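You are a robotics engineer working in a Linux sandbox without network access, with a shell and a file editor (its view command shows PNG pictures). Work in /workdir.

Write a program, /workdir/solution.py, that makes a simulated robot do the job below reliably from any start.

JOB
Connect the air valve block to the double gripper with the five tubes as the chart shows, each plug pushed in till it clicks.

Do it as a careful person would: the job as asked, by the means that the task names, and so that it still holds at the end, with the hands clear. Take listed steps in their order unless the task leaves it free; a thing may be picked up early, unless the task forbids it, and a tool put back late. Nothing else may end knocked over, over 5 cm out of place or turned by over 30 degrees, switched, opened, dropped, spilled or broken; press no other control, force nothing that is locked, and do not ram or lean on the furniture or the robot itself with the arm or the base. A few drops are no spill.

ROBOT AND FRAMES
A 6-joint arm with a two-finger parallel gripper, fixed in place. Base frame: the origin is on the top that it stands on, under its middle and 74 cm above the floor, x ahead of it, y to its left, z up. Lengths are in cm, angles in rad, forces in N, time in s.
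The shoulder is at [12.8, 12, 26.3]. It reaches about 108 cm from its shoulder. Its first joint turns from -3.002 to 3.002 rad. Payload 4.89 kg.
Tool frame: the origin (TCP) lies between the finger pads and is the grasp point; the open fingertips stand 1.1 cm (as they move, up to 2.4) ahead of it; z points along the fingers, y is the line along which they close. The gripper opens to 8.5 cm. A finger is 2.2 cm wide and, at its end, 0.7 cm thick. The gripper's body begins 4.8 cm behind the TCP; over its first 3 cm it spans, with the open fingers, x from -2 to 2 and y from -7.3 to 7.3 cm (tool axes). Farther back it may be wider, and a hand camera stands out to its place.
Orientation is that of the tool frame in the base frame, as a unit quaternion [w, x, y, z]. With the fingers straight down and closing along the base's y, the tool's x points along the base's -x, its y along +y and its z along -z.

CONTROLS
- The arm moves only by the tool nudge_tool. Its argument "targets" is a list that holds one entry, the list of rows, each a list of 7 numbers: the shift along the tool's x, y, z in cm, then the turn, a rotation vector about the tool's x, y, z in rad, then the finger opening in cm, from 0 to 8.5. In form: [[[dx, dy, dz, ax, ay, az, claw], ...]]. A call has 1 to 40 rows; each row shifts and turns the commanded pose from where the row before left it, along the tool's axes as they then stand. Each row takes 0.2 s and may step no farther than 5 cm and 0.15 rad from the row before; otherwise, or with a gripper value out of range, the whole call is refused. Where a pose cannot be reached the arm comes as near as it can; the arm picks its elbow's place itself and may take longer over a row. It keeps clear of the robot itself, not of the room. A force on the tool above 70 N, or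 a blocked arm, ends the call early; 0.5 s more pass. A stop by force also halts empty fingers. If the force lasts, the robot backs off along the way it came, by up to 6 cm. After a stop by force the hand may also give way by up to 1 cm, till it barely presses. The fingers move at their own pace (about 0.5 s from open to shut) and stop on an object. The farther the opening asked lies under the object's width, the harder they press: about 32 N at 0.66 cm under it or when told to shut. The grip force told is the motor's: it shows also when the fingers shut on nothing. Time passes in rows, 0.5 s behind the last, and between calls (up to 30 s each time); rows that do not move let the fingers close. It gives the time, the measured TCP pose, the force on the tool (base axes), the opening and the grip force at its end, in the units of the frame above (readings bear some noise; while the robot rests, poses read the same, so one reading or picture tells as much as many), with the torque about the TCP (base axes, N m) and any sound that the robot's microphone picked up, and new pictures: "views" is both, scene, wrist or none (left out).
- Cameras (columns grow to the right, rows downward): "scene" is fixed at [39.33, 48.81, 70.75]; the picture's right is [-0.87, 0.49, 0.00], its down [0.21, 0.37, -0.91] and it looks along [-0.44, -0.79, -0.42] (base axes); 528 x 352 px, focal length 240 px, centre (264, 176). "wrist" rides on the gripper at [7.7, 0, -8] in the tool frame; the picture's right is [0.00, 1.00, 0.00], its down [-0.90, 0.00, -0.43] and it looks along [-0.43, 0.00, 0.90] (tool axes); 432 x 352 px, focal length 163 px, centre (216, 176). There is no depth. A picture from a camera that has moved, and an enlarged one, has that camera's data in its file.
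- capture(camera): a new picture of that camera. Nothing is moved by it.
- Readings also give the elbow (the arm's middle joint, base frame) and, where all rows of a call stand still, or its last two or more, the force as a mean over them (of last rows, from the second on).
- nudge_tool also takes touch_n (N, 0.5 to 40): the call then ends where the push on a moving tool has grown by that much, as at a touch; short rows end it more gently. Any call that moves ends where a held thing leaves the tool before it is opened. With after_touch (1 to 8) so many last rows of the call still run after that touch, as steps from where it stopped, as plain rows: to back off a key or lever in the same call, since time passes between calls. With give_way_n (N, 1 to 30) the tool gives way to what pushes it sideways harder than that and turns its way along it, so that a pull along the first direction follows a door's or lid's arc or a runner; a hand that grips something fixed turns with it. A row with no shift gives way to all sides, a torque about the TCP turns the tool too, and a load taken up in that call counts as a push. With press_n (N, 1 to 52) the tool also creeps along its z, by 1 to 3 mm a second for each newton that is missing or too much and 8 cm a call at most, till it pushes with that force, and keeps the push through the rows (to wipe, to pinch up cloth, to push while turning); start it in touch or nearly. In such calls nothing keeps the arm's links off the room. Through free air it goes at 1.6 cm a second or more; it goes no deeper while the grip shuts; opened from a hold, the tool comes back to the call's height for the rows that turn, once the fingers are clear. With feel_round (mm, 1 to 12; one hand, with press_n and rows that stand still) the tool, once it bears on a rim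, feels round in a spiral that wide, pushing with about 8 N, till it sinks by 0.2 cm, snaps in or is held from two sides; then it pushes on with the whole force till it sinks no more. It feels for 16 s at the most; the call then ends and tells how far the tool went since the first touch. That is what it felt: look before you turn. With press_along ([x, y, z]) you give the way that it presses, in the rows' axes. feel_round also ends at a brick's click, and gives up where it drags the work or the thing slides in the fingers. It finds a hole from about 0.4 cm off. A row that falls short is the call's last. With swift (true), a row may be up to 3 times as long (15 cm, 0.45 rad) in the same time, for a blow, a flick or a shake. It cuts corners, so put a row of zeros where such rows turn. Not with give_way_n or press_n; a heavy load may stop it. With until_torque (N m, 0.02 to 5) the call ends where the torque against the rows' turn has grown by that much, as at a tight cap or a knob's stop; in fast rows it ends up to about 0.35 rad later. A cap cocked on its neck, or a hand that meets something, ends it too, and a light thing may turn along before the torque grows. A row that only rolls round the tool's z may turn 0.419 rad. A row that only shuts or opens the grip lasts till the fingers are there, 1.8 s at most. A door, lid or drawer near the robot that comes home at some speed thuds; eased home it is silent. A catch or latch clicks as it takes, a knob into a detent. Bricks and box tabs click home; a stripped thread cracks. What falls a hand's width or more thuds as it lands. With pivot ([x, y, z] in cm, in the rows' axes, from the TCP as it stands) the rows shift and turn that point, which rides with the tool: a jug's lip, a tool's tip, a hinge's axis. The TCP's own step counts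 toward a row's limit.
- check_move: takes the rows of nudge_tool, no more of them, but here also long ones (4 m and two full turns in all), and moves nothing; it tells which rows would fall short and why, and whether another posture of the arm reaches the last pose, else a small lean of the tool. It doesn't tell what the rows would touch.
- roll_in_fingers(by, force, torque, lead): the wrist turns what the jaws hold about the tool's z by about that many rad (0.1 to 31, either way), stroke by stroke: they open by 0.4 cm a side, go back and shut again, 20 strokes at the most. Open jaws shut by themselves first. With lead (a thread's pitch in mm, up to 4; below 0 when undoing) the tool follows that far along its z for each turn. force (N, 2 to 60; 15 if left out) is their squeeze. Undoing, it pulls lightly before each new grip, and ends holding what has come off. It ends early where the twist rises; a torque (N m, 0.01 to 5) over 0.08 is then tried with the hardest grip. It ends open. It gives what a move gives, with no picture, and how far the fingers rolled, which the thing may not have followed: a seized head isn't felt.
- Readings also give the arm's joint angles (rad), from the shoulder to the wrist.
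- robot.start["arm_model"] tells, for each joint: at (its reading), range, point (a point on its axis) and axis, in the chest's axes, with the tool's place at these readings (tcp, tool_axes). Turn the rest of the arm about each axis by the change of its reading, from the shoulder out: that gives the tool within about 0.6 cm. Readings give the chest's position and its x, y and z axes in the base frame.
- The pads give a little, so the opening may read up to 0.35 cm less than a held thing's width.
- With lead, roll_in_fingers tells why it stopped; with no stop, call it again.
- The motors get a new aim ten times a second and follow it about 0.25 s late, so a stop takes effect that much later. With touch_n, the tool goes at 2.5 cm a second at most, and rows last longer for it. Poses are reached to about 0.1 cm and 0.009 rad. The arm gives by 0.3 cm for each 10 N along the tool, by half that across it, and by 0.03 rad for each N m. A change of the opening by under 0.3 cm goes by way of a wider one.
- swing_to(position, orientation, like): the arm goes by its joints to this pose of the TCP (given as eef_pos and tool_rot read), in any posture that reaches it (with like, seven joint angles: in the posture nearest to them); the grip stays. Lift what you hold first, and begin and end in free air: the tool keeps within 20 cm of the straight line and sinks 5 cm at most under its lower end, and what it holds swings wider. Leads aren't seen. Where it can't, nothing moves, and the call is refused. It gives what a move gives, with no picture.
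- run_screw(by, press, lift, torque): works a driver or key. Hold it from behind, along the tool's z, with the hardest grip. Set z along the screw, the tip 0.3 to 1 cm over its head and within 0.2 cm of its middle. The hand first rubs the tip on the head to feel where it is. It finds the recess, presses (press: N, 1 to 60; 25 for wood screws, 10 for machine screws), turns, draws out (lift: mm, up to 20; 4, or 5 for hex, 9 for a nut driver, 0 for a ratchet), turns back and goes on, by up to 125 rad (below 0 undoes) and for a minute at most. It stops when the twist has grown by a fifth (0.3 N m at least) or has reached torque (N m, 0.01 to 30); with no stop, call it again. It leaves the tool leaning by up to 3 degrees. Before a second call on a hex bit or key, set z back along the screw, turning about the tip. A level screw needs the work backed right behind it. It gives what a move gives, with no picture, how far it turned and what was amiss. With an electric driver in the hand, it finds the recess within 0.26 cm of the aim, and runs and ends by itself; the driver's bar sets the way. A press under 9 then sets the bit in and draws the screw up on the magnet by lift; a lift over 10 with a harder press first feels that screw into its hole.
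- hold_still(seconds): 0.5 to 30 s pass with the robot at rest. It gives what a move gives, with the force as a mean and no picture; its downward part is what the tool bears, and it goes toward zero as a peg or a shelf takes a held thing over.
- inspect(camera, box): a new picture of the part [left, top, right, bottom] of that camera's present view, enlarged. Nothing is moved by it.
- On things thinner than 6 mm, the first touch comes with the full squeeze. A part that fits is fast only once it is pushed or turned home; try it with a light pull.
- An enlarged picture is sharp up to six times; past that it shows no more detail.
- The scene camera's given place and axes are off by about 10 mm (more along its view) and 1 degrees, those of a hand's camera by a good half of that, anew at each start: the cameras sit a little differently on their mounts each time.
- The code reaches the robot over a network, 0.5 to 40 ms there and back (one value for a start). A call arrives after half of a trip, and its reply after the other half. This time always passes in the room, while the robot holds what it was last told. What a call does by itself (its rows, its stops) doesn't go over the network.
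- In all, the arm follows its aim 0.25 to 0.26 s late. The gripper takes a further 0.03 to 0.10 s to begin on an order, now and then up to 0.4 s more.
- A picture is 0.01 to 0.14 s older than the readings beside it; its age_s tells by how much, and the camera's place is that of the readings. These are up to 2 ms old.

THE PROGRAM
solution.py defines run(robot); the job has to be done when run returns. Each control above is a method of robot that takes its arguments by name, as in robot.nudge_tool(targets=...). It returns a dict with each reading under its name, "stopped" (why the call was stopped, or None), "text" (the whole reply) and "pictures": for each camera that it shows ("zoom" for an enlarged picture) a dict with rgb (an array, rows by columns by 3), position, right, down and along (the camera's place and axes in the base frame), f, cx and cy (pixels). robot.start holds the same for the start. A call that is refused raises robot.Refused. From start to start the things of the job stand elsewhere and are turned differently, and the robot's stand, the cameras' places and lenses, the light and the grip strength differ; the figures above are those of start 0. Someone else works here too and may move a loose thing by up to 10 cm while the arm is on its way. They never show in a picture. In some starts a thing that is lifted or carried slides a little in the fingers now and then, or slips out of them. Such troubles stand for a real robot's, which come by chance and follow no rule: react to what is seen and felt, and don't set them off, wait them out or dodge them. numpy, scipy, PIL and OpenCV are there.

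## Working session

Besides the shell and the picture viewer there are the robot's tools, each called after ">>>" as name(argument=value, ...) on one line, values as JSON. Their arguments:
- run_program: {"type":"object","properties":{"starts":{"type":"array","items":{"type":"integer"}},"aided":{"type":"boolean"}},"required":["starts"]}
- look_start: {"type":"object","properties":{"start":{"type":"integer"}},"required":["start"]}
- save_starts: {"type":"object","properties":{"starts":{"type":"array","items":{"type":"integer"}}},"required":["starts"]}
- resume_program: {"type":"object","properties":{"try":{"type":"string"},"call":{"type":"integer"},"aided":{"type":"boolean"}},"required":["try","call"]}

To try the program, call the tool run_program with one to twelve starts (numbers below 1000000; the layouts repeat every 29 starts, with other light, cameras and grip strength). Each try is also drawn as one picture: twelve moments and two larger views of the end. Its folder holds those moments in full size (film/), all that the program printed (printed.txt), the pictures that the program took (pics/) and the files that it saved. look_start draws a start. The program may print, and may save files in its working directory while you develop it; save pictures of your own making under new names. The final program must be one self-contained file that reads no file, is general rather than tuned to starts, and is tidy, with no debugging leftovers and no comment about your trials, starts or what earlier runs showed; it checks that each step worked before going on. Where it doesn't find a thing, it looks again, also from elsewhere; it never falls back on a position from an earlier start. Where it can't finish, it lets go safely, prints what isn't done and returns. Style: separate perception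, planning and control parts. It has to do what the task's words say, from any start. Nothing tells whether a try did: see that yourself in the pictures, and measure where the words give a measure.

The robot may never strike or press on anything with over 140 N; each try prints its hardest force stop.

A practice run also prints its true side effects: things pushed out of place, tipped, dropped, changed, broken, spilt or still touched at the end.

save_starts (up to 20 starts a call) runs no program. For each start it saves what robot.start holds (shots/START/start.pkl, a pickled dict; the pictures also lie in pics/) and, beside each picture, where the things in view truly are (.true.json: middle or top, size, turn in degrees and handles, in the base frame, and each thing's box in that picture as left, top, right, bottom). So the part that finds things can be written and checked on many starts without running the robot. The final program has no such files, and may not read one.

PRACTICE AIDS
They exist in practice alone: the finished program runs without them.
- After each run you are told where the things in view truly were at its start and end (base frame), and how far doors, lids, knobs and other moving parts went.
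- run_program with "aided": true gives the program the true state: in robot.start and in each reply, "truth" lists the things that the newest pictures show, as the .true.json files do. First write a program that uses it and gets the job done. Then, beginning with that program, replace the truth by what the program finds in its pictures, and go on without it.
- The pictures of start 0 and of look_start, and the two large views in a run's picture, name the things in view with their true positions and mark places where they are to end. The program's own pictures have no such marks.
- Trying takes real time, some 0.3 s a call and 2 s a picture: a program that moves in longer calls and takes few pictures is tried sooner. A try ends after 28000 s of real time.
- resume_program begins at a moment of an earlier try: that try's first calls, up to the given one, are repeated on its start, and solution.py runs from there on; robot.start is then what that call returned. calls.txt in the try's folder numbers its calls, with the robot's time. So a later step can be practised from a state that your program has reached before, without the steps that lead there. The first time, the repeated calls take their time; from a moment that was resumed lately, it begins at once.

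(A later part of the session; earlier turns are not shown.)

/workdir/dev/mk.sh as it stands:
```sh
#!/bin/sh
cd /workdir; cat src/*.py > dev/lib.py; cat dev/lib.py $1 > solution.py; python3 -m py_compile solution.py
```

```bash
cd /workdir; cat src/e_plan.py
```

```text
@dataclass(eq=False)
class End:
    """One end of a tube, and the port that it belongs in."""
    colour: str
    block: Block
    port: np.ndarray
    name: str
    other: "End" = field(default=None, repr=False)
    plug: Plug = None
    seated: bool = False
    misses: int = 0     # failed tries since the plug was last moved
    turns: int = 0      # all tries
    pinched: list = field(default_factory=list)     # where the tube has been pinched
    failed: list = field(default_factory=list)      # grips that have failed since the plug was last moved

    @property
    def anchor(self):
        return self.other.port if self.other.seated else None


@dataclass(frozen=True)
class Grip:
    """A way to take a lying plug."""
    side: int       # 1: the camera is over the stem, -1: over the tube
    rake: float     # how far the fingers point the way of the stem
    place: float    # where on the plug the middle of the fingertips lies
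    roll: float     # how far the hand is tilted about the plug's axis
    depth: float    # how far the fingertips reach past the plug's axis
    opening: float

    @property
    def width(self):
        return 2 * (BODY_RADIUS if abs(self.place) < BODY_HALF else STEM_RADIUS)

    @property
    def style(self):
        return self.side, self.rake, self.place, self.roll

    def held(self, colour):
        """The plug in the tool frame."""
        sine, cosine = np.sin(self.rake), np.cos(self.rake)
        forward, down = np.array([self.side * cosine, 0, sine]), np.array([-self.side * sine, 0, cosine])
        return Plug(colour, tip_reach(0) * UP - self.place * forward + (FINGER_HALF * abs(sine) - self.depth) * down, forward)

    def pose(self, plug):
        yaw = bearing(plug.axis) + (np.pi if self.side > 0 else 0.0)
        return pose_placing(self.held(plug.colour).centre, plug.centre, yaw, self.side * self.rake, self.roll)

    def hindrance(self, ahead, aside, tall):
        """How many of these points round the plug, of these heights, the fingers would meet."""
        rake, half = abs(self.rake), FINGER_HALF * np.cos(self.rake)
        from_heel = np.copysign(1, self.rake) * (ahead - self.place) + half
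        rise = np.maximum(from_heel * np.tan(rake), -from_heel / np.tan(rake + 0.1))
        sag = self.side * aside * np.tan(self.roll)
        underside = BODY_RADIUS - self.depth + np.maximum(rise - 0.05, 0) - sag
        reach = (self.opening / 2 + FINGER_THICK) * np.cos(self.roll) + 0.03 + (sag > 0) * tall * abs(np.tan(self.roll))
        brushed = 0.2 * (self.opening < self.width + 0.5)       # round things give way to a finger that only grazes them
        if self.width < 1 and self.depth < 0.25:                # fingers that stay this high may press a tube down
            tall = np.where(tall < 1, 2 * TUBE_RADIUS, tall)
        return np.sum((from_heel < 2 * half + 0.1) & (np.abs(aside) < reach - brushed) & (underside < tall))


def make_grips(styles, tilts, openings):
    """Grips for each side, rake and place, with each size of roll, either way, and its depth."""
    return [Grip(*style, roll, depth, opening) for size, depth in tilts for roll in sorted({size, -size})
            for opening in openings for style in styles]


def both_sides(*styles):
    return [(side, *style) for style in styles for side in (-1, 1)]


TILTS = [(0, 0.55), (0.1, 0.42), (0.2, 0.33), (0, 0.24), (0.3, 0.26)]
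DOCKING_GRIPS = make_grips([(-1, 0.25, -0.15), (1, 0.62, 0.05), (1, 0.72, 0.1), (-1, 0.45, -0.1)], TILTS, (2.6, 2.0, 1.7))
BODY_STYLES = both_sides(*[(rake, 0) for rake in (0, 0.25, -0.25, 0.38, 0.5, -0.5)])
NECK_STYLES = both_sides((0, 2.5), (0, -2.42), (0.25, 2.65), (-0.25, -2.55))    # by the stem or the collar
MOVING_GRIPS = (make_grips(BODY_STYLES, TILTS, (2.6, 2.0, 1.7))
                + make_grips(NECK_STYLES, [(0, 0.4), (0, 0.22), (0.2, 0.3), (0.4, 0.2)], (1.5, 1.05))
                + make_grips(both_sides((0, 0), (0.2, -0.3), (-0.2, 0.3), (0.35, -0.1)), [(0.4, 0.16)], (2.0, 1.7)))


def drawn_back(pose, distance):
    """A grasping pose drawn back from the table, the way that its fingers are tilted."""
    roll = pose[..., 5:]
    return shifted(pose, distance * (np.cos(roll) * UP - np.sin(roll) * heading(pose[..., 3] + np.pi / 2)))


def level_pose(held, place, direction, like, roll=0.0):
    """The pose, with a yaw near that of 'like', that holds a plug level with its middle at a place."""
    side = np.sign(held.axis[0])
    yaw = like[..., 3] + wrap(bearing(direction) + (np.pi if side > 0 else 0.0) - like[..., 3])
    return pose_placing(held.centre, place, yaw, side * np.arctan2(held.axis[2], abs(held.axis[0])), roll)


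def docking_pose(held, end, gap, like):
    """The pose that holds a plug square to its port, with its tip a gap in front of it."""
    return level_pose(held, end.port + (gap + STEM_TIP) * end.block.out, -end.block.out, like)


class Planner:
    """Chooses what to do next, where to take hold, and where to lay things down."""

    def __init__(self, cell, work, ends):
        self.cell, self.work, self.ends = cell, work, ends

    def out(self, point):
        return self.work.local(point)[..., 0]

    def along(self, point):
        return self.work.local(point)[..., 1]

    def assign(self, survey):
        """Gives each unseated end its plug: the left plug of a tube goes to the left port."""
        for end in self.ends:
            end.plug = None
        for colour in COLOURS:
            ends = [end for end in self.ends if end.colour == colour and not end.seated]
            ends.sort(key=lambda end: self.along(end.port))
            plugs = [plug for plug in survey.plugs(colour) if self.lies_loose(plug, survey)][:len(ends)]
            if len(plugs) == 1:
                ends = [min(ends, key=lambda end: np.linalg.norm(end.port - plugs[0].centre))]
            for end, plug in zip(ends, sorted(plugs, key=lambda plug: self.along(plug.centre))):
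                end.plug = plug

    def lies_loose(self, plug, survey):
        """Whether what looks like a lying plug is one, and neither a part of a block nor a plug in its port."""
        places = (end.block.local(plug.centre) for end in self.ends)
        if any(out < 0.3 and abs(along) < BLOCK_HALF + 3 for out, along, _ in places):
            return False
        sight = unit(survey.eyes[survey.cells(plug.centre)] - plug.centre)
        return not any(np.linalg.norm(np.cross(end.port + 1.5 * end.block.out - plug.centre, sight)) < 1.8
                       for end in self.ends if end.seated and plug.colour in (end.colour, "black"))

    def overhang(self, end, points):
        """How likely it is that this end's tube, once plugged in, arches over each of the points."""
        out = self.out(points)
        inward = (self.along(points) - self.along(end.port)) * np.sign(self.along(end.other.port) - self.along(end.port))
        arch = (inward > -3.5) & (inward < 3.5 + 0.25 * out)
        bow = (inward > 0) & (np.abs(self.along(points)) < 22) & (out > 14)
        return np.maximum(arch, 0.4 * bow)

    def next_step(self, survey, end):
        """Whether to 'connect' an end, to 'move' its plug first, or to 'drag' it clear by its tube."""
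        if end.plug and end.misses < 2 and self.grasp(survey, end, DOCKING_GRIPS):
            return "connect"
        if end.plug and end.misses % 4 < 3 and self.grasp(survey, end, MOVING_GRIPS):
            return "move"
        return "drag"

    def crowds(self, survey, end, other):
        """Whether an end's tube lies close to another end's plug, not far from its own."""
        near = np.linalg.norm(survey.places([end.colour]) - other.plug.centre, axis=1) < 2.8
        apart = np.linalg.norm(end.plug.centre - other.plug.centre)
        return end.colour != other.colour and near.sum() > 0.3 * survey.scale ** 2 and apart < 22

    def may_fall(self, survey, end):
        """Whether an end's tube hangs over the table's edge, and this end would be the one to slide off."""
        points = survey.tube(end.colour)[0]
        hanging = (self.out(points) > survey.edge) & (np.abs(self.along(points)) < 45)
        limit = survey.edge - 4 if end.other.seated else self.out(end.other.plug.centre) if end.other.plug else 0.0
        return hanging.sum() >= 3 and self.out(end.plug.centre) >= limit

    def edge_cost(self, survey, end):
        """The risk that connecting an end sends a tube over the table's edge.

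        At a tube's first end, its own slack bows outwards.  At its second, its loop sweeps other tubes before it."""
        if end.other.seated:
            exposed = [other for other in self.ends
                       if other.plug and other is not end and self.out(other.plug.centre) > survey.edge - 5.5]
            return max((2.0 if other.other.seated else 13.0 for other in exposed), default=0.0)
        if end.other.plug is None:
            return 0.0
        far_end = end.other.plug.centre
        slack = TUBE_LENGTH - 8.3 - np.linalg.norm((end.port + 13 * end.block.out - far_end)[:2])
        return 8 * np.clip(self.out(far_end) + 2.5 + 0.7 * min(slack, 8) - survey.edge, 0, 2)

    def choose(self, survey):
        """The next end to work on, and the step to take.

        Plugs that lie in front of the ports come first, since the connected tubes will arch over them."""
        steps = {end: self.next_step(survey, end) for end in self.ends if not end.seated}
        lying = [end for end in steps if end.plug]
        stuck = [end for end in lying if steps[end] == "drag"]
        all_tied = all(end.other.seated for end in steps)
        options = []
        for end, step in steps.items():
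            cost = 3.0 * end.misses + 0.7 * end.turns
            if end.plug is None:
                options.append((cost + 25, end, step))
                continue
            offside = abs(self.along(end.plug.centre))
            in_the_way = end.turns < 2 and any(self.crowds(survey, end, other) for other in stuck)
            urgent = offside < 28 or in_the_way
            cost += 0.02 * offside + 10 * (not urgent) - 12 * self.may_fall(survey, end)
            if step == "connect":
                covers = sum(self.overhang(end, other.plug.centre) for other in lying if other is not end)
                closes_early = end.other.seated and not all_tied
                options.append((cost + 1 + 6 * covers + 1.5 * closes_early + self.edge_cost(survey, end), end, step))
                if in_the_way or (urgent and end.turns == 0):
                    options.append((cost + (2.8 if in_the_way else 6), end, "move"))
            else:
                options.append((cost + 2 * (not urgent) + 3.5 * (step == "drag"), end, step))
        return min(options, key=lambda option: option[0])[1:]

    def tube_top(self, colour, points):
        """How high a tube's top lies at these points: it rises towards its plugs."""
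        nearest = np.full(len(points), np.inf)
        for end in self.ends:
            if end.plug and end.colour == colour:
                nearest = np.minimum(nearest, np.linalg.norm(points - end.plug.centre, axis=1))
        return np.interp(nearest, (3, 14), (BODY_RADIUS + TUBE_RADIUS, 2.4 * TUBE_RADIUS))

    def obstacles(self, survey, end):
        """What lies round an end's plug: how far ahead and aside, and how tall."""
        plug, parts = end.plug, []
        for colour in COLOURS:
            if colour != end.colour:
                places = survey.places([colour])
                ahead, aside = ((places - plug.centre) @ np.array([plug.axis, plug.across]).T).T
                covers = np.sum((np.abs(ahead) < 1.0) & (np.abs(aside) < 0.4)) > 0.12 * survey.scale ** 2
                beside = covers | (np.abs(aside) > (0.95 if colour == "black" else 0.75))
                tall = np.maximum(self.tube_top(colour, places), covers * 2 * (BODY_RADIUS + TUBE_RADIUS))
                parts.append((ahead[beside], aside[beside], tall[beside]))
        for other in self.ends:
            if other.plug and other is not end:
                ahead, aside = ((other.plug.footprint() - plug.centre) @ np.array([plug.axis, plug.across]).T).T
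                parts.append((ahead, aside, np.full(len(ahead), 2 * BODY_RADIUS)))
        obstacles = np.concatenate(parts, axis=1)
        return obstacles[:, np.hypot(*obstacles[:2]) < 6]

    def grasp(self, survey, end, grips):
        """The first of these grips that is free for an end's plug, with its pose; None if there is none."""
        obstacles = self.obstacles(survey, end)
        free = (grip for grip in grips if grip.style not in end.failed and grip.hindrance(*obstacles) <= 0.06 * survey.scale ** 2)
        for grip in free:
            pose = self.cell.kinematics.unwind(grip.pose(end.plug))
            if self.room_to_take(grip, pose) > 0.15 and (grips is not DOCKING_GRIPS or self.can_dock(end, grip, pose)):
                return grip, pose
        return None

    def room(self, stages, opening):
        """The least room for the arm over these stages, each a pose or an array of poses."""
        return self.cell.margin(np.reshape(stages, (-1, 6)), opening).reshape(len(stages), -1).min(0)

    def room_to_take(self, grip, pose):
        return self.room([drawn_back(pose, distance) for distance in (0, 2, 4.5, 7)], grip.opening)

    def can_dock(self, end, grip, pose):
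        return self.room([docking_pose(grip.held(end.colour), end, gap, pose) for gap in (-1.4, 4)], grip.opening) > 0.15

    def lying_cost(self, survey, end, centres, axes):
        """How badly an end's plug would lie at each of these places; 100 or more where it must not lie."""
        clearance = survey.clearance([colour for colour in COLOURS if colour != end.colour])
        room = np.min([clearance[survey.cells(centres + ahead * axes)] + spare
                       for ahead, spare in ((-1.3, 0), (0, 0), (1, 0), (2.6, 1))], axis=0)
        inland = survey.inland[survey.cells(centres)]
        cost = 3 * np.maximum(2.4 - room, 0) ** 2 + 0.5 * np.maximum(6 - inland, 0) + 100 * (inland < 3)
        cost += 2 * np.max([self.overhang(other, centres) for other in self.ends if other is not end], axis=0)
        cost += 0.25 * np.maximum(26 - np.abs(self.along(centres)), 0)
        cost += np.maximum(self.out(centres - 7 * axes) + 3 - survey.edge, 0)
        trail = centres[:, None] - np.arange(3, 14, 2)[:, None] * axes[:, None]
        for other in self.ends:
            if other.plug and other.colour != end.colour:
                cost += 0.8 * np.maximum(3.0 - np.linalg.norm(trail - other.plug.centre, axis=2).min(1), 0) ** 2
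        if end.other.seated:
            cost += 100 * (np.linalg.norm(centres - end.anchor - 6 * self.work.out, axis=1) > TUBE_LENGTH - 7)
        elif end.other.plug:
            pull = np.maximum(np.linalg.norm(centres - end.other.plug.centre, axis=1) - TUBE_LENGTH - 3, 0)
            cost += 0.1 * pull + 0.3 * np.maximum(26 - abs(self.along(end.other.plug.centre)) + pull, 0)
        return cost

    def laying_pose(self, survey, end, held, pose):
        """Where to lay down the plug that the hand holds at this pose, so that it can be taken to its port.

        It is to point sideways, or somewhat towards the blocks.  Once let go it springs round a little, and
        farther if its tube has been pushed together; more is allowed for each try that it has already cost."""
        outward = np.sign(self.along(end.port) - self.along(end.other.port))
        out, along, turn = combinations(np.arange(4, 22, 0.5), np.arange(-12, 44, 1.5), (0, 0.45, 0.9))
        centres = self.work.point(out, outward * along, BODY_RADIUS)
        angles = self.work.angle + outward * (np.pi / 2 + turn)
        way = self.work.local(centres) - self.work.local(held.in_base(pose).centre)
        cost = self.lying_cost(survey, end, centres, heading(angles)) + 4 * turn
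        cost += np.abs(way) @ (0.2, 0.08, 0) + 5 * (np.hypot(*way.T[:2]) < 1.5)
        goals = np.array([level_pose(held, centres, heading(angles), pose, roll) for roll in (0, pose[5])])
        free = np.array([self.room([poses, drawn_back(poses, 6)], 2.6) > 0.5 for poses in goals])
        cost += 1.0 * ~free[0] + 100 * ~free.any(0)
        best = np.concatenate([np.argsort(cost + 200 * (turn != size))[:120] for size in np.unique(turn)])
        spring = np.minimum(0.1 + 0.1 * end.turns + 0.1 * np.maximum(-outward * way[best, 1], 0), 1.0)
        cost = cost[best] + sum(self.docking_cost(end, centres[best], angles[best] - outward * swing) for swing in (spring, -0.2))
        if cost.min() >= 100:
            raise Failure(f"there is no place to lay the plug for {end.name}")
        place = best[cost.argmin()]
        return goals[free[:, place].argmax(), place]

    def docking_cost(self, end, centres, angles):
        """How awkward it is to take a plug to its port from each of these places, lying at these angles."""
        cost = np.full(len(centres), 10.0)
        for grip in (grip for grip in DOCKING_GRIPS if grip.opening > 2 and grip.rake in (0.25, 0.62) and grip.depth > 0.25):
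            poses = self.cell.kinematics.unwind(grip.pose(Plug(end.colour, centres, heading(angles))))
            room = self.room_to_take(grip, poses)
            usable = (room > 0.8) & self.can_dock(end, grip, poses)
            cost = np.where(usable, np.minimum(cost, 10 * grip.roll ** 2 + 0.6 * np.maximum(2 - room, 0)), cost)
        return cost

    def pinch(self, survey, end):
        """A pose that pinches the tube near an end, and the way from there to that end."""
        points, bearings = survey.tube(end.colour)
        far_end = end.other.plug.centre if end.other.plug else end.other.port
        if len(points) < 10:
            raise Failure(f"the {end.colour} tube is not seen")
        from_far_end = np.linalg.norm(points - far_end, axis=1)
        tail = end.plug.centre if end.plug else points[np.argsort(from_far_end)[-3]]
        length = np.linalg.norm(points - tail, axis=1)
        lying = (from_far_end > 18) | (length < 10) | (not end.other.seated)
        n, skew, flip, lean = combinations(np.flatnonzero(lying & (length > 3.5) & (length < 48)),
                                           (0, 0.3, -0.3, 0.6, -0.6), (0, np.pi), (0, 0.15, -0.15, 0.3, -0.3, 0.45, -0.45))
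        if not len(n):
            raise Failure(f"the {end.colour} tube is not seen near its end")
        yaw = bearings[n] + skew + flip
        clearance = survey.clearance([colour for colour in COLOURS if colour != end.colour])
        room = np.min([clearance[survey.cells(points[n] + ahead * heading(yaw) + aside * heading(yaw + np.pi / 2))]
                       for ahead in (-0.8, 0, 0.8) for aside in np.linspace(-1.4, 1.4, 7)], axis=0)
        cost = 0.15 * length[n] + 6 * (length[n] > STIFF_LENGTH) + 2 * np.abs(skew) + 3 * np.abs(lean)
        cost += 8 * np.maximum(0.6 - room, 0)
        cost += 3 * np.any([np.linalg.norm(points[n] - tried, axis=1) < 2 for tried in [tail, *end.pinched]], axis=0)
        corner = np.column_stack([-np.clip(4 * lean, -0.7, 0.7), 0 * lean, np.full(len(n), tip_reach(0))])
        lowest = 0.07 + (FINGER_HALF - np.abs(corner[:, 0])) * np.abs(np.sin(lean))
        poses = self.cell.kinematics.unwind(pose_placing(corner, points[n] + np.outer(lowest - TUBE_RADIUS, UP), yaw, lean))
        room = self.room([poses, shifted(poses, 4 * UP)], PINCH_OPENING)
        cost += 2 * np.maximum(0.8 - room, 0) + 100 * (room < 0.05)
        if not np.any(cost < 100):
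            raise Failure(f"the {end.colour} tube cannot be reached")
        best = cost.argmin()
        return poses[best], points[n[best]], (tail - points[n[best]]) * [1, 1, 0]

    def drag_goal(self, survey, end, pose, point, lever):
        """Where to lay a pinched tube, so that the plug at the end of the lever comes to lie clear."""
        length = np.linalg.norm(lever)
        if end.plug and length <= STIFF_LENGTH:
            axis = heading(pose[3]) * np.sign(heading(pose[3]) @ lever)
            held = Plug(end.colour, point + length * axis + (BODY_RADIUS - TUBE_RADIUS) * UP, axis).in_tool(pose)
            return self.laying_pose(survey, end, held, pose)

        # From farther off, the plug is towed straight towards the fingers.
        places = self.work.point(*combinations(np.arange(6, 15.5, 1.0), self.along(point) + np.arange(-21, 22, 1.5)), TUBE_RADIUS)
        back = point + lever - places
        apart = np.linalg.norm(back, axis=1)
        axes = back / apart[:, None]
        plugs = places + length * axes
        cost = 0.3 * self.lying_cost(survey, end, plugs, axes) + np.maximum(7 - self.out(plugs), 0)
        cost += 0.1 * np.linalg.norm(places - point, axis=1) + 2 * np.maximum(length + (6 if end.plug else 12) - apart, 0)
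        turn = np.clip(wrap(bearing(axes) - bearing(lever)), -0.4, 0.4)
        goals = pose_placing((point - pose[:3]) @ tool_axes(pose), places + 0.3 * UP, pose[3] + turn, pose[4])
        cost += 100 * (self.room([goals, shifted(goals, 6 * UP)], PINCH_OPENING) < 0.5)
        if end.other.seated:
            cost += 100 * (np.linalg.norm(places - end.anchor, axis=1) > TUBE_LENGTH - length - 2)
        if cost.min() >= 100:
            raise Failure(f"there is no way to draw the {end.colour} tube clear")
        return goals[cost.argmin()]
```

```bash
cd /workdir; cat src/f_arm.py src/g_job.py
```

```text
# ----------------------------------------------------------------------------- control

class Arm:
    """Moves the hand through poses and keeps track of the commanded and the measured one."""

    def __init__(self, robot, cell):
        self.robot, self.cell = robot, cell
        self.opening = WIDE_OPEN
        self.mount = np.zeros(6)
        self.read(robot.start)
        self.commanded = self.pose.copy()

    def call(self, control, **arguments):
        try:
            return getattr(self.robot, control)(**arguments)
        except self.robot.Refused as refusal:
            raise Failure(f"the robot has refused a call: {refusal}") from refusal

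    def read(self, reply):
        self.reply = reply
        w, x, y, z = reply["tool_rot"]
        self.axes = Rotation.from_quat([x, y, z, w]).as_matrix()
        self.pose = self.cell.kinematics.unwind(pose_of(reply["eef_pos"], self.axes))
        self.position = self.pose[:3]
        self.force = np.array(reply.get("mean force", reply["force"]), float)
        self.width = reply["grip_width"]

    def distance_to(self, pose):
        return np.linalg.norm(self.position - pose[:3])

    def heard(self, *sounds):
        return any(line.startswith("heard") and sound in line for line in self.reply["text"].splitlines() for sound in sounds)

    def move(self, *stops, opening=None, step=3.0, turn=0.13, rest=0, **options):
        """Goes through the poses on straight lines.  True if the move was made in full."""
        self.opening = self.opening if opening is None else float(opening)
        stops = [self.commanded, *stops]
        path = np.concatenate([[stops[0]]] + [interpolate(a, b, step, turn) for a, b in zip(stops, stops[1:])])
        path = np.concatenate([path] + [path[-1:]] * rest)
        for first in range(0, len(path) - 1, 40):
            part = path[first:first + 41]
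            axes = tool_axes(part)
            shifts = np.einsum("nji,nj->ni", axes[:-1], np.diff(part[:, :3], axis=0))
            turns = Rotation.from_matrix(axes[:-1].transpose(0, 2, 1) @ axes[1:]).as_rotvec()
            rows = np.column_stack([shifts, turns, np.full(len(shifts), self.opening)])
            self.read(self.call("nudge_tool", targets=[rows.tolist()], **options))
            if self.reply["stopped"] or "out of reach" in self.reply["text"]:
                self.commanded = self.pose.copy()
                return False
            self.commanded = part[-1].copy()
        return True

    def shift(self, offset, **options):
        return self.move(shifted(self.commanded, offset), **options)

    def settle(self, goal, tolerance=0.06):
        """Corrects the commanded pose till the fingertips are where this pose has them."""
        tips = np.array([0, 0, tip_reach(0)])
        for _ in range(3):
            error = goal[:3] + tool_axes(goal) @ tips - self.position - self.axes @ tips
            if np.linalg.norm(error) < tolerance:
                break
            self.move(shifted(self.commanded, error), rest=1)

    def grip(self, opening):
        self.move(self.commanded, opening=opening)

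    def travel(self, goal, opening=None, **options):
        """Goes to a pose by a free route.  False if there is none, or if the arm falls short."""
        route = self.cell.route(self.commanded, goal, max(self.width, opening or 0))
        if route is None:
            return False
        arrived = self.move(*route, opening=opening, rest=1, **options)
        if arrived and self.distance_to(goal) > 0.25:
            self.read(self.call("hold_still", seconds=0.5))
            if self.distance_to(goal) > 0.25:
                self.commanded = self.pose.copy()
                arrived = self.distance_to(goal) < 1.5 and self.move(goal, rest=2, **options)
        if self.reply["stopped"]:
            raise Failure("a move was " + self.reply["stopped"])
        return arrived and self.distance_to(goal) < 0.8

    def go(self, goal, opening=None, **options):
        if not self.travel(goal, opening, **options):
            raise Failure("there is no free way for the arm")

    def aim(self, eye, target, **options):
        """Brings the camera to 'eye', looking at a target.  False if that cannot be done."""
        return any(self.travel(pose, WIDE_OPEN) for pose in self.cell.view_poses(eye, target, **options))

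    def lower(self, goal, force=7.0):
        """Comes down gently to a pose.  Returns how far above it the hand has met something."""
        self.move(goal, step=0.4, rest=1, touch_n=force)
        return self.position[2] - goal[2]

    def feel_for_hole(self, direction, width):
        """Presses lightly along a direction of the tool and feels round in a spiral of this width."""
        self.read(self.call("nudge_tool", targets=[[[0, 0, 0, 0, 0, 0, self.opening]] * 3], press_n=9,
                            press_along=direction.tolist(), feel_round=10 * width))
        self.commanded = self.pose.copy()

    def camera(self):
        """The wrist camera as it stands now, without a picture."""
        first = self.robot.start["pictures"]["wrist"]
        w, x, y, z = self.robot.start["tool_rot"]
        turn = self.axes @ Rotation.from_quat([x, y, z, w]).as_matrix().T
        now = {name: turn @ first[name] for name in ("right", "down", "along")}
        return View({**first, **now, "position": self.position + self.axes @ self.cell.eye_in_tool}, self.mount)

    def look(self, points, most=6.0):
        """A picture of the wrist camera, enlarged as far as these points allow."""
        camera = self.camera()
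        pixels = np.clip(camera.pixel(np.reshape(points, (-1, 3))), 0, camera.size)
        low, high = pixels.min(0), pixels.max(0)
        size = camera.size * min(1.0, max(((high - low) / camera.size).max(), 1 / most))
        corner = np.clip((low + high - size) / 2, 0, camera.size - size)
        return self.enlarge("wrist", (*corner, *np.minimum(np.ceil(corner + size), camera.size)))

    def enlarge(self, camera, box):
        picture = self.call("inspect", camera=camera, box=[int(edge) for edge in box])["pictures"]["zoom"]
        return View(picture, self.mount) if camera == "wrist" else View(picture, on_hand=False)

    def tiles(self, camera, rows):
        """Enlarged, overlapping pictures of the left and right half of these rows (0: upper, 1: lower) of a camera's view."""
        size = np.array(self.robot.start["pictures"][camera]["rgb"].shape[1::-1])
        corners = 0.45 * np.array(list(itertools.product((0, 1), rows)))
        return [self.enlarge(camera, (*corner * size, *(corner + 0.55) * size)) for corner in corners]


def frame_between(left, right):
    return Frame((left.origin + right.origin) / 2, bearing(right.origin - left.origin) - np.pi / 2)


class Scout:
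    """Takes the camera to where it can see what is asked for."""

    def __init__(self, arm):
        self.arm, self.cell = arm, arm.cell
        self.work = None

    def look_from_above(self, frame, out, along, height, reach):
        """A view of the table round a place, this far in 'out' and 'along'; None if the camera cannot get there."""
        target = frame.point(out, along, 0)
        for offset, turn in itertools.product(((0, 0), (5, 0), (5, -8 * np.sign(along))), (np.pi, np.pi / 2, -np.pi / 2)):
            if self.arm.aim(frame.point(out + offset[0], along + offset[1], height), target, facing=frame.angle + turn):
                corners = combinations((out - reach[0], out + reach[0]), (along - reach[1], along + reach[1]))
                return self.arm.look(frame.point(*corners, 0))
        return None

    def wide_views(self):
        """Yields views of the surroundings: the scene camera's, then more and more of the hand's as it turns on the spot."""
        arm, views = self.arm, []
        yield arm.tiles("scene", (0, 1))
        above = shifted(arm.commanded * [1, 1, 1, 1, 0, 0], max(44 - arm.position[2], 0) * UP)
        for turn in np.pi / 3 * np.array([0, 1, 2, -1, -2, 3]):
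            if arm.travel(self.cell.kinematics.unwind(above + [0, 0, 0, turn, 0, 0])):
                views += arm.tiles("wrist", (0,))
                yield views

    def find_tubes(self):
        """Finds the tubes and looks at them from above.  Returns a guess of the work's frame."""
        base = self.cell.kinematics.base
        self.cell.set_unexplored()
        for views in self.wide_views():
            guess = frame_from_tubes(Survey(views, self.cell.stand, (-110, 110), (-110, 110), [], scale=5, gain=2.0), base)
            if guess:
                views = filter(None, [self.look_from_above(guess, 11, along, 48, (22, 28)) for along in (18, -18)])
                guess = frame_from_tubes(Survey(views, guess, (-25, 45), (-60, 60), [], scale=6, gain=1.5), base)
            if guess:
                return guess
        raise Failure("the tubes are not found")

    def find_blocks(self, guess):
        """The two blocks from left to right, roughly placed."""
        self.cell.set_guess(guess)
        blocks = []
        for along, out, height in ((-15, 27, 25), (15, 27, 25), (0, 30, 28), (-28, 24, 27), (28, 24, 27),
                                   (-12, 22, 28), (12, 22, 28)):
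            if self.arm.aim(guess.point(out, 0.7 * along, height), guess.point(0, along, PORT_HEIGHT), sides=(-1, 1)):
                view = self.arm.look(guess.point(0, [along - 19, along + 19], PORT_HEIGHT))
                for block in map(block_at, rows_of_ports(view, guess)):
                    if all(np.linalg.norm(block.origin - known.origin) > 1.5 * BLOCK_HALF for known in blocks):
                        blocks.append(block)
            if len(blocks) == 2:
                return sorted(blocks, key=lambda block: block.origin @ guess.along)
        raise Failure("the two blocks are not found")

    def measure_blocks(self, blocks):
        """Measures the blocks and the camera's mount from several sides.  Returns the valve block, then the gripper's."""
        self.cell.set_blocks(frame_between(*blocks), blocks, [VALVES + DOUBLE_GRIPPER] * 2)
        pictures = []
        for offset in (0, 0, 0), (2, -3, 2), (3, 3, -1):
            for n, side, eye in (0, 1, (14, 7, 19)), (1, 1, (13, -8, 17)), (1, -1, (17, 4, 19)), (0, -1, (12, -3, 15)):
                block = blocks[n]
                if self.arm.aim(block.point(*np.add(eye, offset)), block.point(0, 0, PORT_HEIGHT), sides=(side,)):
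                    pictures.append(self.arm.look(block.point(0, *combinations((-11.5, 11.5), (2, 9)))).picture)
            fitted, mount, errors = adjust(pictures, blocks)
            ink = [lettering([View(picture, mount) for picture in pictures], block) for block in fitted]
            if sum(len(misfit) >= 8 and misfit.max() < 0.07 for misfit in errors) >= 4 and min(ink) < 0.1 < max(ink) - 0.05:
                self.arm.mount, self.work = mount, frame_between(*fitted)
                return fitted if ink[0] < ink[1] else fitted[::-1]
        raise Failure("the ports cannot be measured")

    def read_chart(self):
        """The colours of the valve block's ports and of the gripper's ports, once two views agree on them."""
        readings = []
        for eye, target, half in ((-15, -18, 28), (-8, -18, 28), (-22, -22, 21), (-12, -14, 21), (-18, -18, 21),
                                  (10, 15, 28), (0, 15, 28), (-25, -40, 28), (-15, -40, 28)):
            if self.arm.aim(self.work.point(14, eye, 34), self.work.point(-25, target, 13)):
                view = self.arm.look(self.work.point(-25, *combinations((target - half, target + half), (-5, 27))))
                reading = read_chart(view, self.work)
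                if reading and reading in readings:
                    return reading
                readings.append(reading)
        raise Failure("the chart cannot be read")

    def explore(self):
        """Finds the blocks and reads the chart.  Returns the tubes' ends."""
        valves, gripper = self.measure_blocks(self.find_blocks(self.find_tubes()))
        self.cell.set_blocks(self.work, [valves, gripper], [VALVES, DOUBLE_GRIPPER])
        valve_colours, gripper_colours = self.read_chart()
        ends = []
        for colour in COLOURS:
            first, second = valve_colours.index(colour), gripper_colours.index(colour)
            pair = (End(colour, valves, valves.ports()[first], f"port {first + 1} of the valve block"),
                    End(colour, gripper, gripper.ports()[second], f"port {second + 1} of the gripper"))
            pair[0].other, pair[1].other = pair[1], pair[0]
            ends += pair
        return ends

    def survey(self, out=11, alongs=(-32, 0, 32), views=()):
        """Maps the table from a row of places, beginning on the side where the hand is, and from earlier views."""
        alongs = sorted(alongs, reverse=bool(self.work.local(self.arm.position)[1] > 0))
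        views = [*views, *(self.look_from_above(self.work, out, along, 32, (15, 19)) for along in alongs)]
        return Survey(filter(None, views), self.work, (-10, 27), (-54, 54), self.cell.hiding)

    def look_closely(self, end):
        """Measures an end's plug from nearby.  Returns a map of what lies round it."""
        out, along, _ = self.work.local(end.plug.centre)
        view = self.look_from_above(self.work, out, along, 20, (6, 7))
        if view is None:
            raise Failure(f"the {end.colour} plug cannot be looked at")
        survey = Survey([view], self.work, (out - 7, out + 7), (along - 7, along + 7), self.cell.hiding, scale=14)
        plugs = survey.plugs(end.colour)
        if not plugs:
            raise Failure(f"the {end.colour} plug is not where it was seen")
        plug = min(plugs, key=lambda plug: np.linalg.norm(plug.centre - end.plug.centre))
        end.plug, support = fit_plug(view, plug, [0.35 * plug.axis, 0.3 * plug.across], [0.2 * plug.across])
        if support < 0.3:
            raise Failure(f"the {end.colour} plug is not clearly seen")
        return survey

    def empty_ports(self, ends):
        """Looks at both blocks.  Returns the ends whose ports show no plug."""
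        empty = []
        for block in ends[0].block, ends[1].block:
            if not any(self.arm.aim(block.point(*eye), block.point(0, 0, PORT_HEIGHT)) for eye in ((15, 0, 24), (19, 0, 28))):
                raise Failure("the ports cannot be looked at")
            view = self.arm.look(block.point(0, *combinations((-11.5, 11.5), (0, 9))))
            empty += [end for end in ends if end.block is block and not shows_plug(view, block, end.port)]
        return empty


class Fitter:
    """Takes plugs and tubes in hand, lays them down and pushes plugs home."""

    def __init__(self, arm, scout, planner):
        self.arm, self.cell, self.scout, self.planner = arm, arm.cell, scout, planner
        self.taken_at = None

    def holds(self, width=2 * BODY_RADIUS):
        return self.arm.opening == 0 and abs(self.arm.width - width) < 0.3

    def let_go(self, opening=2.4, height=5.0):
        """Opens the fingers a little and draws them out, back along their length and then up."""
        arm = self.arm
        arm.grip(opening)
        back = shifted(arm.commanded, -2.5 * arm.axes[:, 2])
        arm.move(back, drawn_back(back, height), step=1.5)

    def close_on(self, pose, opening):
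        """Comes down on a thing that lies on the table and shuts the fingers."""
        arm, above = self.arm, 1.8
        arm.go(drawn_back(pose, 7), opening)
        if arm.lower(drawn_back(pose, above)) < 0.5:
            arm.settle(drawn_back(pose, above))
            free = arm.force[2]
            if arm.lower(drawn_back(arm.commanded, -above)) < 0.6 and arm.force[2] - free < 2.5:
                arm.settle(pose)
            if arm.position[2] - pose[2] < 0.22:
                arm.grip(0)
                self.taken_at = pose
                return
        arm.move(drawn_back(arm.commanded, 6), step=1.5)
        raise Failure("the fingers have met something on the way down")

    def take(self, end, *kinds):
        """Takes an end's plug with a grip of the first kind that is free.  Returns the grip and the plug in the tool frame."""
        around = self.scout.look_closely(end)
        choice = next(filter(None, (self.planner.grasp(around, end, grips) for grips in kinds)), None)
        if choice is None:
            raise Failure(f"the {end.colour} plug does not lie free")
        grip, pose = choice
        end.failed.append(grip.style)
        self.close_on(pose, grip.opening)
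        if not self.holds(grip.width):
            self.let_go(grip.opening)
            raise Failure(f"the fingers have not shut on the {end.colour} plug")
        return grip, grip.held(end.colour)

    def carry(self, goal, height, end, held=None, length=TUBE_LENGTH):
        """Lifts an end's plug, or its tube at this length from the other end, to a height, then takes it to a pose."""
        arm = self.arm
        self.cell.set_load(held, end.anchor, length + 3)
        arm.move(drawn_back(arm.commanded, 0.4), rest=1)
        rise = height + tip_reach(0) - arm.commanded[2]
        if rise > 0 and not arm.move(drawn_back(arm.commanded, rise), rest=1, touch_n=SNAG_FORCE):
            raise Failure("lifting was cut short")
        if arm.width < 0.1:
            raise Failure("the fingers have lost their hold")
        arm.go(goal, touch_n=SNAG_FORCE)
        self.cell.set_load()

    def put_down(self, goal):
        """Lays what the fingers hold on the table at a pose, and lets go."""
        self.arm.lower(shifted(goal, 0.1 * UP), 5)
        self.let_go()

    def recover(self):
        """Empties the hand after a failed step: what it still holds goes back to where it was taken."""
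        arm = self.arm
        self.cell.set_load()
        if arm.opening == 0 and arm.width > 0.1:
            with contextlib.suppress(Failure):
                arm.go(drawn_back(self.taken_at, 4), touch_n=SNAG_FORCE)
                self.put_down(self.taken_at)
        if arm.opening == 0:
            self.let_go()

    def lay_aside(self, end, held, survey):
        goal = self.planner.laying_pose(survey, end, held, self.arm.commanded)
        self.carry(drawn_back(goal, 6), 6, end, held)
        self.put_down(goal)
        end.failed.clear()

    def move(self, end, survey):
        """Lays an end's plug where it can be taken to its port."""
        self.lay_aside(end, self.take(end, MOVING_GRIPS)[1], survey)

    def drag(self, end, survey):
        """Draws a plug that cannot be taken into the open, by its tube."""
        pose, point, lever = self.planner.pinch(survey, end)
        end.pinched.append(point)
        goal = self.planner.drag_goal(survey, end, pose, point, lever)
        self.close_on(pose, PINCH_OPENING)
        if not 0.1 < self.arm.width < 1.0:
            self.let_go(PINCH_OPENING)
            raise Failure(f"the fingers have not shut on the {end.colour} tube")
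        self.carry(drawn_back(goal, 5), 5, end, length=TUBE_LENGTH - np.linalg.norm(lever))
        self.put_down(goal)
        end.failed.clear()

    def connect(self, end, survey):
        """Takes an end's plug to its port and pushes it home; if it does not lie well for that, lays it anew."""
        arm = self.arm
        grip, held = self.take(end, DOCKING_GRIPS, MOVING_GRIPS)
        if grip not in DOCKING_GRIPS:
            return self.lay_aside(end, held, survey)
        self.carry(shifted(docking_pose(held, end, 3, arm.commanded), 4 * UP), 8, end, held)
        if not self.push_home(end, held):
            arm.move(docking_pose(held, end, 3, arm.commanded), step=0.5, touch_n=25)
            if not self.holds():
                raise Failure(f"the {end.colour} plug has left the fingers")
            if self.gap(end, held) > -0.5:
                self.lay_aside(end, held, survey)
                raise Failure(f"the plug has not clicked into {end.name}")
        end.seated = True
        self.let_go(2.5)

    def gap(self, end, held):
        """How far the tip of the held plug is in front of its port."""
        return (held.in_base(self.arm.pose).tip - end.port) @ end.block.out

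    def push_home(self, end, held):
        """Pushes the held plug into its port, up to its stop.  True once it has clicked and stands a light pull."""
        arm, out = self.arm, end.block.out
        ready = docking_pose(held, end, 0.7, arm.commanded)
        if not arm.move(docking_pose(held, end, 2.5, arm.commanded), ready, step=0.8, rest=2, touch_n=8):
            return False
        arm.settle(ready, 0.04)
        slack = arm.force @ out
        arm.shift(-1.5 * out, step=0.15, rest=2, touch_n=12)
        if self.gap(end, held) > -0.45:
            arm.feel_for_hole(held.axis, 0.6)
        clicked = arm.heard("snap", "click")
        while self.holds() and arm.force @ out - slack < (10 if clicked else 28) and self.gap(end, held) > -2.6:
            arm.shift(-0.25 * out, rest=2)
            clicked = clicked or arm.heard("snap", "click")
        return clicked and self.stands_pull(end, held, slack)

    def stands_pull(self, end, held, slack):
        """Pulls lightly at a plug in its port, then eases off.  True if it has stayed."""
        arm, out, seated = self.arm, end.block.out, self.gap(end, held)
        while self.gap(end, held) < seated + 0.6:
            pull = slack - arm.force @ out
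            if pull > 6.5:
                arm.shift(-pull / ARM_STIFFNESS * out, rest=1)
                return True
            arm.shift(max(8 - pull, 3) / ARM_STIFFNESS * out, rest=3)
        return False


class Job:
    """Works through the ends, one step after each survey of the table."""

    MOST_STEPS, MOST_MISSES = 45, 8

    def __init__(self, robot):
        self.arm = Arm(robot, Workcell(robot.start))
        self.scout = Scout(self.arm)
        self.ends = self.scout.explore()
        self.planner = Planner(self.arm.cell, self.scout.work, self.ends)
        self.fitter = Fitter(self.arm, self.scout, self.planner)

    def open_ends(self):
        return [end for end in self.ends if not end.seated]

    def step(self):
        """Takes the next step.  True once all plugs are seen to sit in their ports."""
        if not self.open_ends():
            for end in self.scout.empty_ports(self.ends):
                end.seated = False
            return not self.open_ends()
        self.arm.cell.set_seated([end for end in self.ends if end.seated])
        survey = self.scout.survey()
        self.planner.assign(survey)
        if not all(end.plug for end in self.open_ends()):
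            survey = self.scout.survey(0, (-36, 36), survey.views)
            self.planner.assign(survey)
        end, step = self.planner.choose(survey)
        end.turns += 1
        end.misses += 1
        getattr(self.fitter, step)(end, survey)
        end.misses = 0
        return False

    def work(self):
        """Steps on till the job is done or hopeless.  The hand ends empty and clear of the work."""
        for _ in range(self.MOST_STEPS):
            try:
                if self.step():
                    return
            except Failure as failure:
                print(f"Trying again: {failure}.")
                self.fitter.recover()
            if min((end.misses for end in self.open_ends()), default=0) >= self.MOST_MISSES:
                break
        self.scout.look_from_above(self.scout.work, 11, 0, 36, (15, 19))


def run(robot):
    try:
        job = Job(robot)
    except Failure as failure:
        print(f"No tube is connected: {failure}.")
        return
    with contextlib.suppress(Failure):
        job.work()
    for end in job.open_ends():
        print(f"Not done: the {end.colour} tube is not connected to {end.name}.")
    if not job.open_ends():
        print("All five tubes are connected.")
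```

```bash
cd /workdir; cat dev/trace.py; cat dev/brief.py; cat dev/fin.py; sh dev/mk.sh dev/trace.py; cp -r src src_030
```

```text
# ---- development tracing
import functools,pickle,time,traceback
np.set_printoptions(precision=2,suppress=True,linewidth=200)
G={'calls':0,'pics':0}
_print=print;_log=open('trace.txt','w')
def print(*a,**k): k.pop('flush',0);_print(*a,**k,file=_log,flush=True)
Job.MOST_STEPS=34
def _fmt(v):
    w=G.get('work')
    if isinstance(v,End): return '%s%d'%(v.colour,v.name.endswith('gripper'))+(' @%s %.2f'%(w.local(v.plug.centre)[:2],wrap(bearing(v.plug.axis)-w.angle)) if v.plug and not v.seated else '')
    if isinstance(v,Grip): return 'G(%d %.2f %.1f %.2f %.1f%s)'%(v.side,v.rake,v.roll,v.depth,v.opening,' STEM' if v.place>2 else ' COLLAR' if v.place<-2 else '')
    if isinstance(v,np.ndarray) and v.shape==(6,) and w: return str(np.r_[w.local(v[:3]),v[3]-w.angle,v[4:]])
    if isinstance(v,(tuple,list)) and len(v)<5: return ' '.join(_fmt(x) for x in v)
    if isinstance(v,(Survey,Plug,View,list)): return ''
    if isinstance(v,Frame): return '%s %.3f'%(v.origin[:2],v.angle)
    if isinstance(v,float): return '%.2f'%v
    return str(v)
def _wrap(cls,name,args=True,state=False):
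    f=getattr(cls,name)
    @functools.wraps(f)
    def g(self,*a,**k):
        r=f(self,*a,**k);arm=G['arm']
        print('[%d %.0fs] %s %s -> %s'%(G['calls'],arm.reply['clock'],name,_fmt(a) if args else '',_fmt(r)),('w %.2f F %s'%(arm.width,arm.force@G['work'].axes) if state else ''),flush=True)
        return r
    setattr(cls,name,g)
class _Robot:
    def __init__(s,r): s.r=r;s.start=r.start;s.Refused=r.Refused
    def __getattr__(s,n):
        def f(**k):
            G['calls']+=1;r=getattr(s.r,n)(**k);G['last_reply']=r;G['pics']+=len(r.get('pictures') or {})
            if n=='nudge_tool':
                h=[l for l in r['text'].splitlines() if l.startswith('heard')]
                if 'out of reach' in r['text']: print('   OUT',[l[:200] for l in r['text'].splitlines() if 'out of reach' in l])
                if r['stopped'] or h: print('     [%d]'%G['calls'],str(r['stopped'])[:90] if r['stopped'] else '',*h)
            return r
        return f
_ai=Arm.__init__
def _ainit(s,*a): _ai(s,*a);G['arm']=s
Arm.__init__=_ainit
_pi=Planner.__init__
def _pinit(s,*a): _pi(s,*a);G['work']=s.work;G['planner']=s
Planner.__init__=_pinit
_ch=Planner.choose
def _choose(s,survey):
    G['n']=G.get('n',0)+1;st=G['arm'].robot.start
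    pickle.dump(dict(pics=[v.picture for v in survey.views],mount=G['arm'].mount,ends=[dict(colour=e.colour,block=(e.block.origin,e.block.angle,e.block.port_height),port=e.port,name=e.name,seated=e.seated,misses=e.misses,turns=e.turns,pinched=e.pinched,failed=e.failed) for e in s.ends],start={k:v for k,v in st.items() if k!='truth'},call=G['calls'],pose=G['arm'].commanded),open('s%02d.pkl'%G['n'],'wb'))
    r=_ch(s,survey);print('== step',G['n'],'[%d %.0fs]'%(G['calls'],G['arm'].reply['clock']),_fmt(r),'| unseen',[_fmt(e) for e in s.ends if not e.seated and not e.plug],flush=True);return r
Planner.choose=_choose
_pg=Planner.grasp
def _grasp(s,survey,*a):
    r=_pg(s,survey,*a)
    if survey.scale>10: print('   grasp',_fmt(a[0]),_fmt(r))
    return r
Planner.grasp=_grasp
for c,n,a,st in ((Scout,'find_tubes',0,0),(Scout,'measure_blocks',0,0),(Scout,'read_chart',0,0),(Planner,'pinch',0,0),(Planner,'drag_goal',0,0),(Planner,'laying_pose',0,0),(Fitter,'close_on',0,1),(Fitter,'stands_pull',0,1),(Fitter,'push_home',0,1),(Arm,'feel_for_hole',0,1),(Scout,'empty_ports',0,0)): _wrap(c,n,a,st)
_gap=Fitter.gap
def _g(s,*a):
    r=_gap(s,*a);t='(%.2f %.0fN)'%(r,s.arm.force@a[0].block.out)
    if G.get('last')!=t: print(t,end='')
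    G['last']=t;return r
Fitter.gap=_g
_ph=Fitter.push_home
def _push(s,end,held):
    if 'truth' not in s.arm.robot.start: return _ph(s,end,held)
    arm=s.arm;arm.move(docking_pose(held,end,2.5,arm.commanded),step=0.8,rest=2,touch_n=8);p=held.in_base(arm.pose)
    G['last_reply']=None;v=arm.look(p.centre+3.2*np.array(list(itertools.product((-1,1),repeat=3)))*.8)
    T=[t for t in (G['last_reply'].get('truth') or []) if t['name']==end.colour+' tube plug'];t=min(T,key=lambda t:np.linalg.norm(t['centre']-p.centre)) if T else None
    d=t and (np.array(t['centre'])-p.centre-.45*p.axis)@np.column_stack([p.axis,p.across,UP])
    print('   inhand',d,t and t['tilt'],'w %.2f'%arm.width,arm.force@G['work'].axes)
    pickle.dump(dict(pic=v.picture,mount=arm.mount,held=vars(held),pose=arm.pose,truth=t,d=d),open('h%02d.pkl'%G['n'],'wb'))
    return _ph(s,end,held)
Fitter.push_home=_push
_mv=Arm.travel
def _move(s,goal,*a,**k):
    c=G['calls'];r=_mv(s,goal,*a,**k)
    if not r and G['calls']>c: print('   SHORT',s.pose-goal,s.force,s.reply['joint angles'])
    return r
Arm.travel=_move
_run=run
def run(robot):
    t=time.time()
    try: _run(_Robot(robot))
    except Exception: _print(traceback.format_exc()[-700:]);print(traceback.format_exc())
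    p=G.get('planner');_print('END seated',p and sum(e.seated for e in p.ends),'steps',G.get('n'),'calls',G['calls'],'pics',G['pics'],'clock',G['arm'].reply['clock'],'real %.0f'%(time.time()-t))
import sys,re,glob
for run in sys.argv[1:]:
    print('#####',run)
    t=open(glob.glob(f'/workdir/runs/{run}/**/trace.txt',recursive=True)[0]).read()
    for part in t.split('== step ')[1:]:
        L=part.splitlines();h=re.sub(r' \| unseen \[\]','',L[0]);h=re.sub(r'\[(\d+) \d+s\]',r'[\1]',h);x=[]
        for l in L[1:]:
            if 'Trying again' in l or 'Stopped' in l or 'Not ' in l: x.append('!'+l.split(": ",1)[1].replace("the fingers have ","").replace(" on the way down","")[:50])
            elif 'stopped' in l or 'ended' in l: x.append('{'+re.sub(r'\s+',' ',l)[-200:].replace("the force on the tool changed by as much as was asked","touch").split("; the comm")[0].replace("stopped in ","")[:60]+'}')
            elif 'inhand' in l and '[' in l:
                d=[float(v) for v in l.split('[')[1].split(']')[0].split()]
                if max(map(abs,d))>.17: x.append('SLID'+l.split('inhand')[1].split('w ')[0])
            elif '   grasp' in l and 'G(' in l and (' 0.0 0.55 2.6' not in l): x.append(re.search(r'G\(.*\)',l).group(0))
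            elif 'SHORT' in l: x.append(l[:60])
            elif 'empty_ports' in l: x.append('check'+l.split('->')[1])
            elif 'thud' in l: x.append('THUD')
            elif 'feel_for' in l: x.append('feel')
            elif 'laying_pose' in l or 'drag_goal' in l: x.append('to'+str([round(float(v)) for v in re.findall(r'-?\d+\.\d*',l.split('->')[1])[:2]]))
            elif '] pinch' in l: x.append('at'+str([round(float(v)) for v in re.findall(r'-?\d+\.\d*',l.split('->')[1])[:2]]))
        print(re.sub(r'\s+',' ',h),*x)
from common import *
ims=[]
for s in sys.argv[2:]:
    F=sorted(glob.glob(f'/workdir/runs/{sys.argv[1]}_start{s}/pics/*_zoom.png'),key=lambda f:int(f.split('/')[-1].split('_')[0]))
    for f in F[-2:]:
        im=cv2.resize(np.array(Image.open(f).convert('RGB')),(324,264),interpolation=cv2.INTER_AREA)[20:230].copy();cv2.putText(im,s,(5,200),0,.7,(255,0,255),2);ims.append(im)
tile(ims,4)
```

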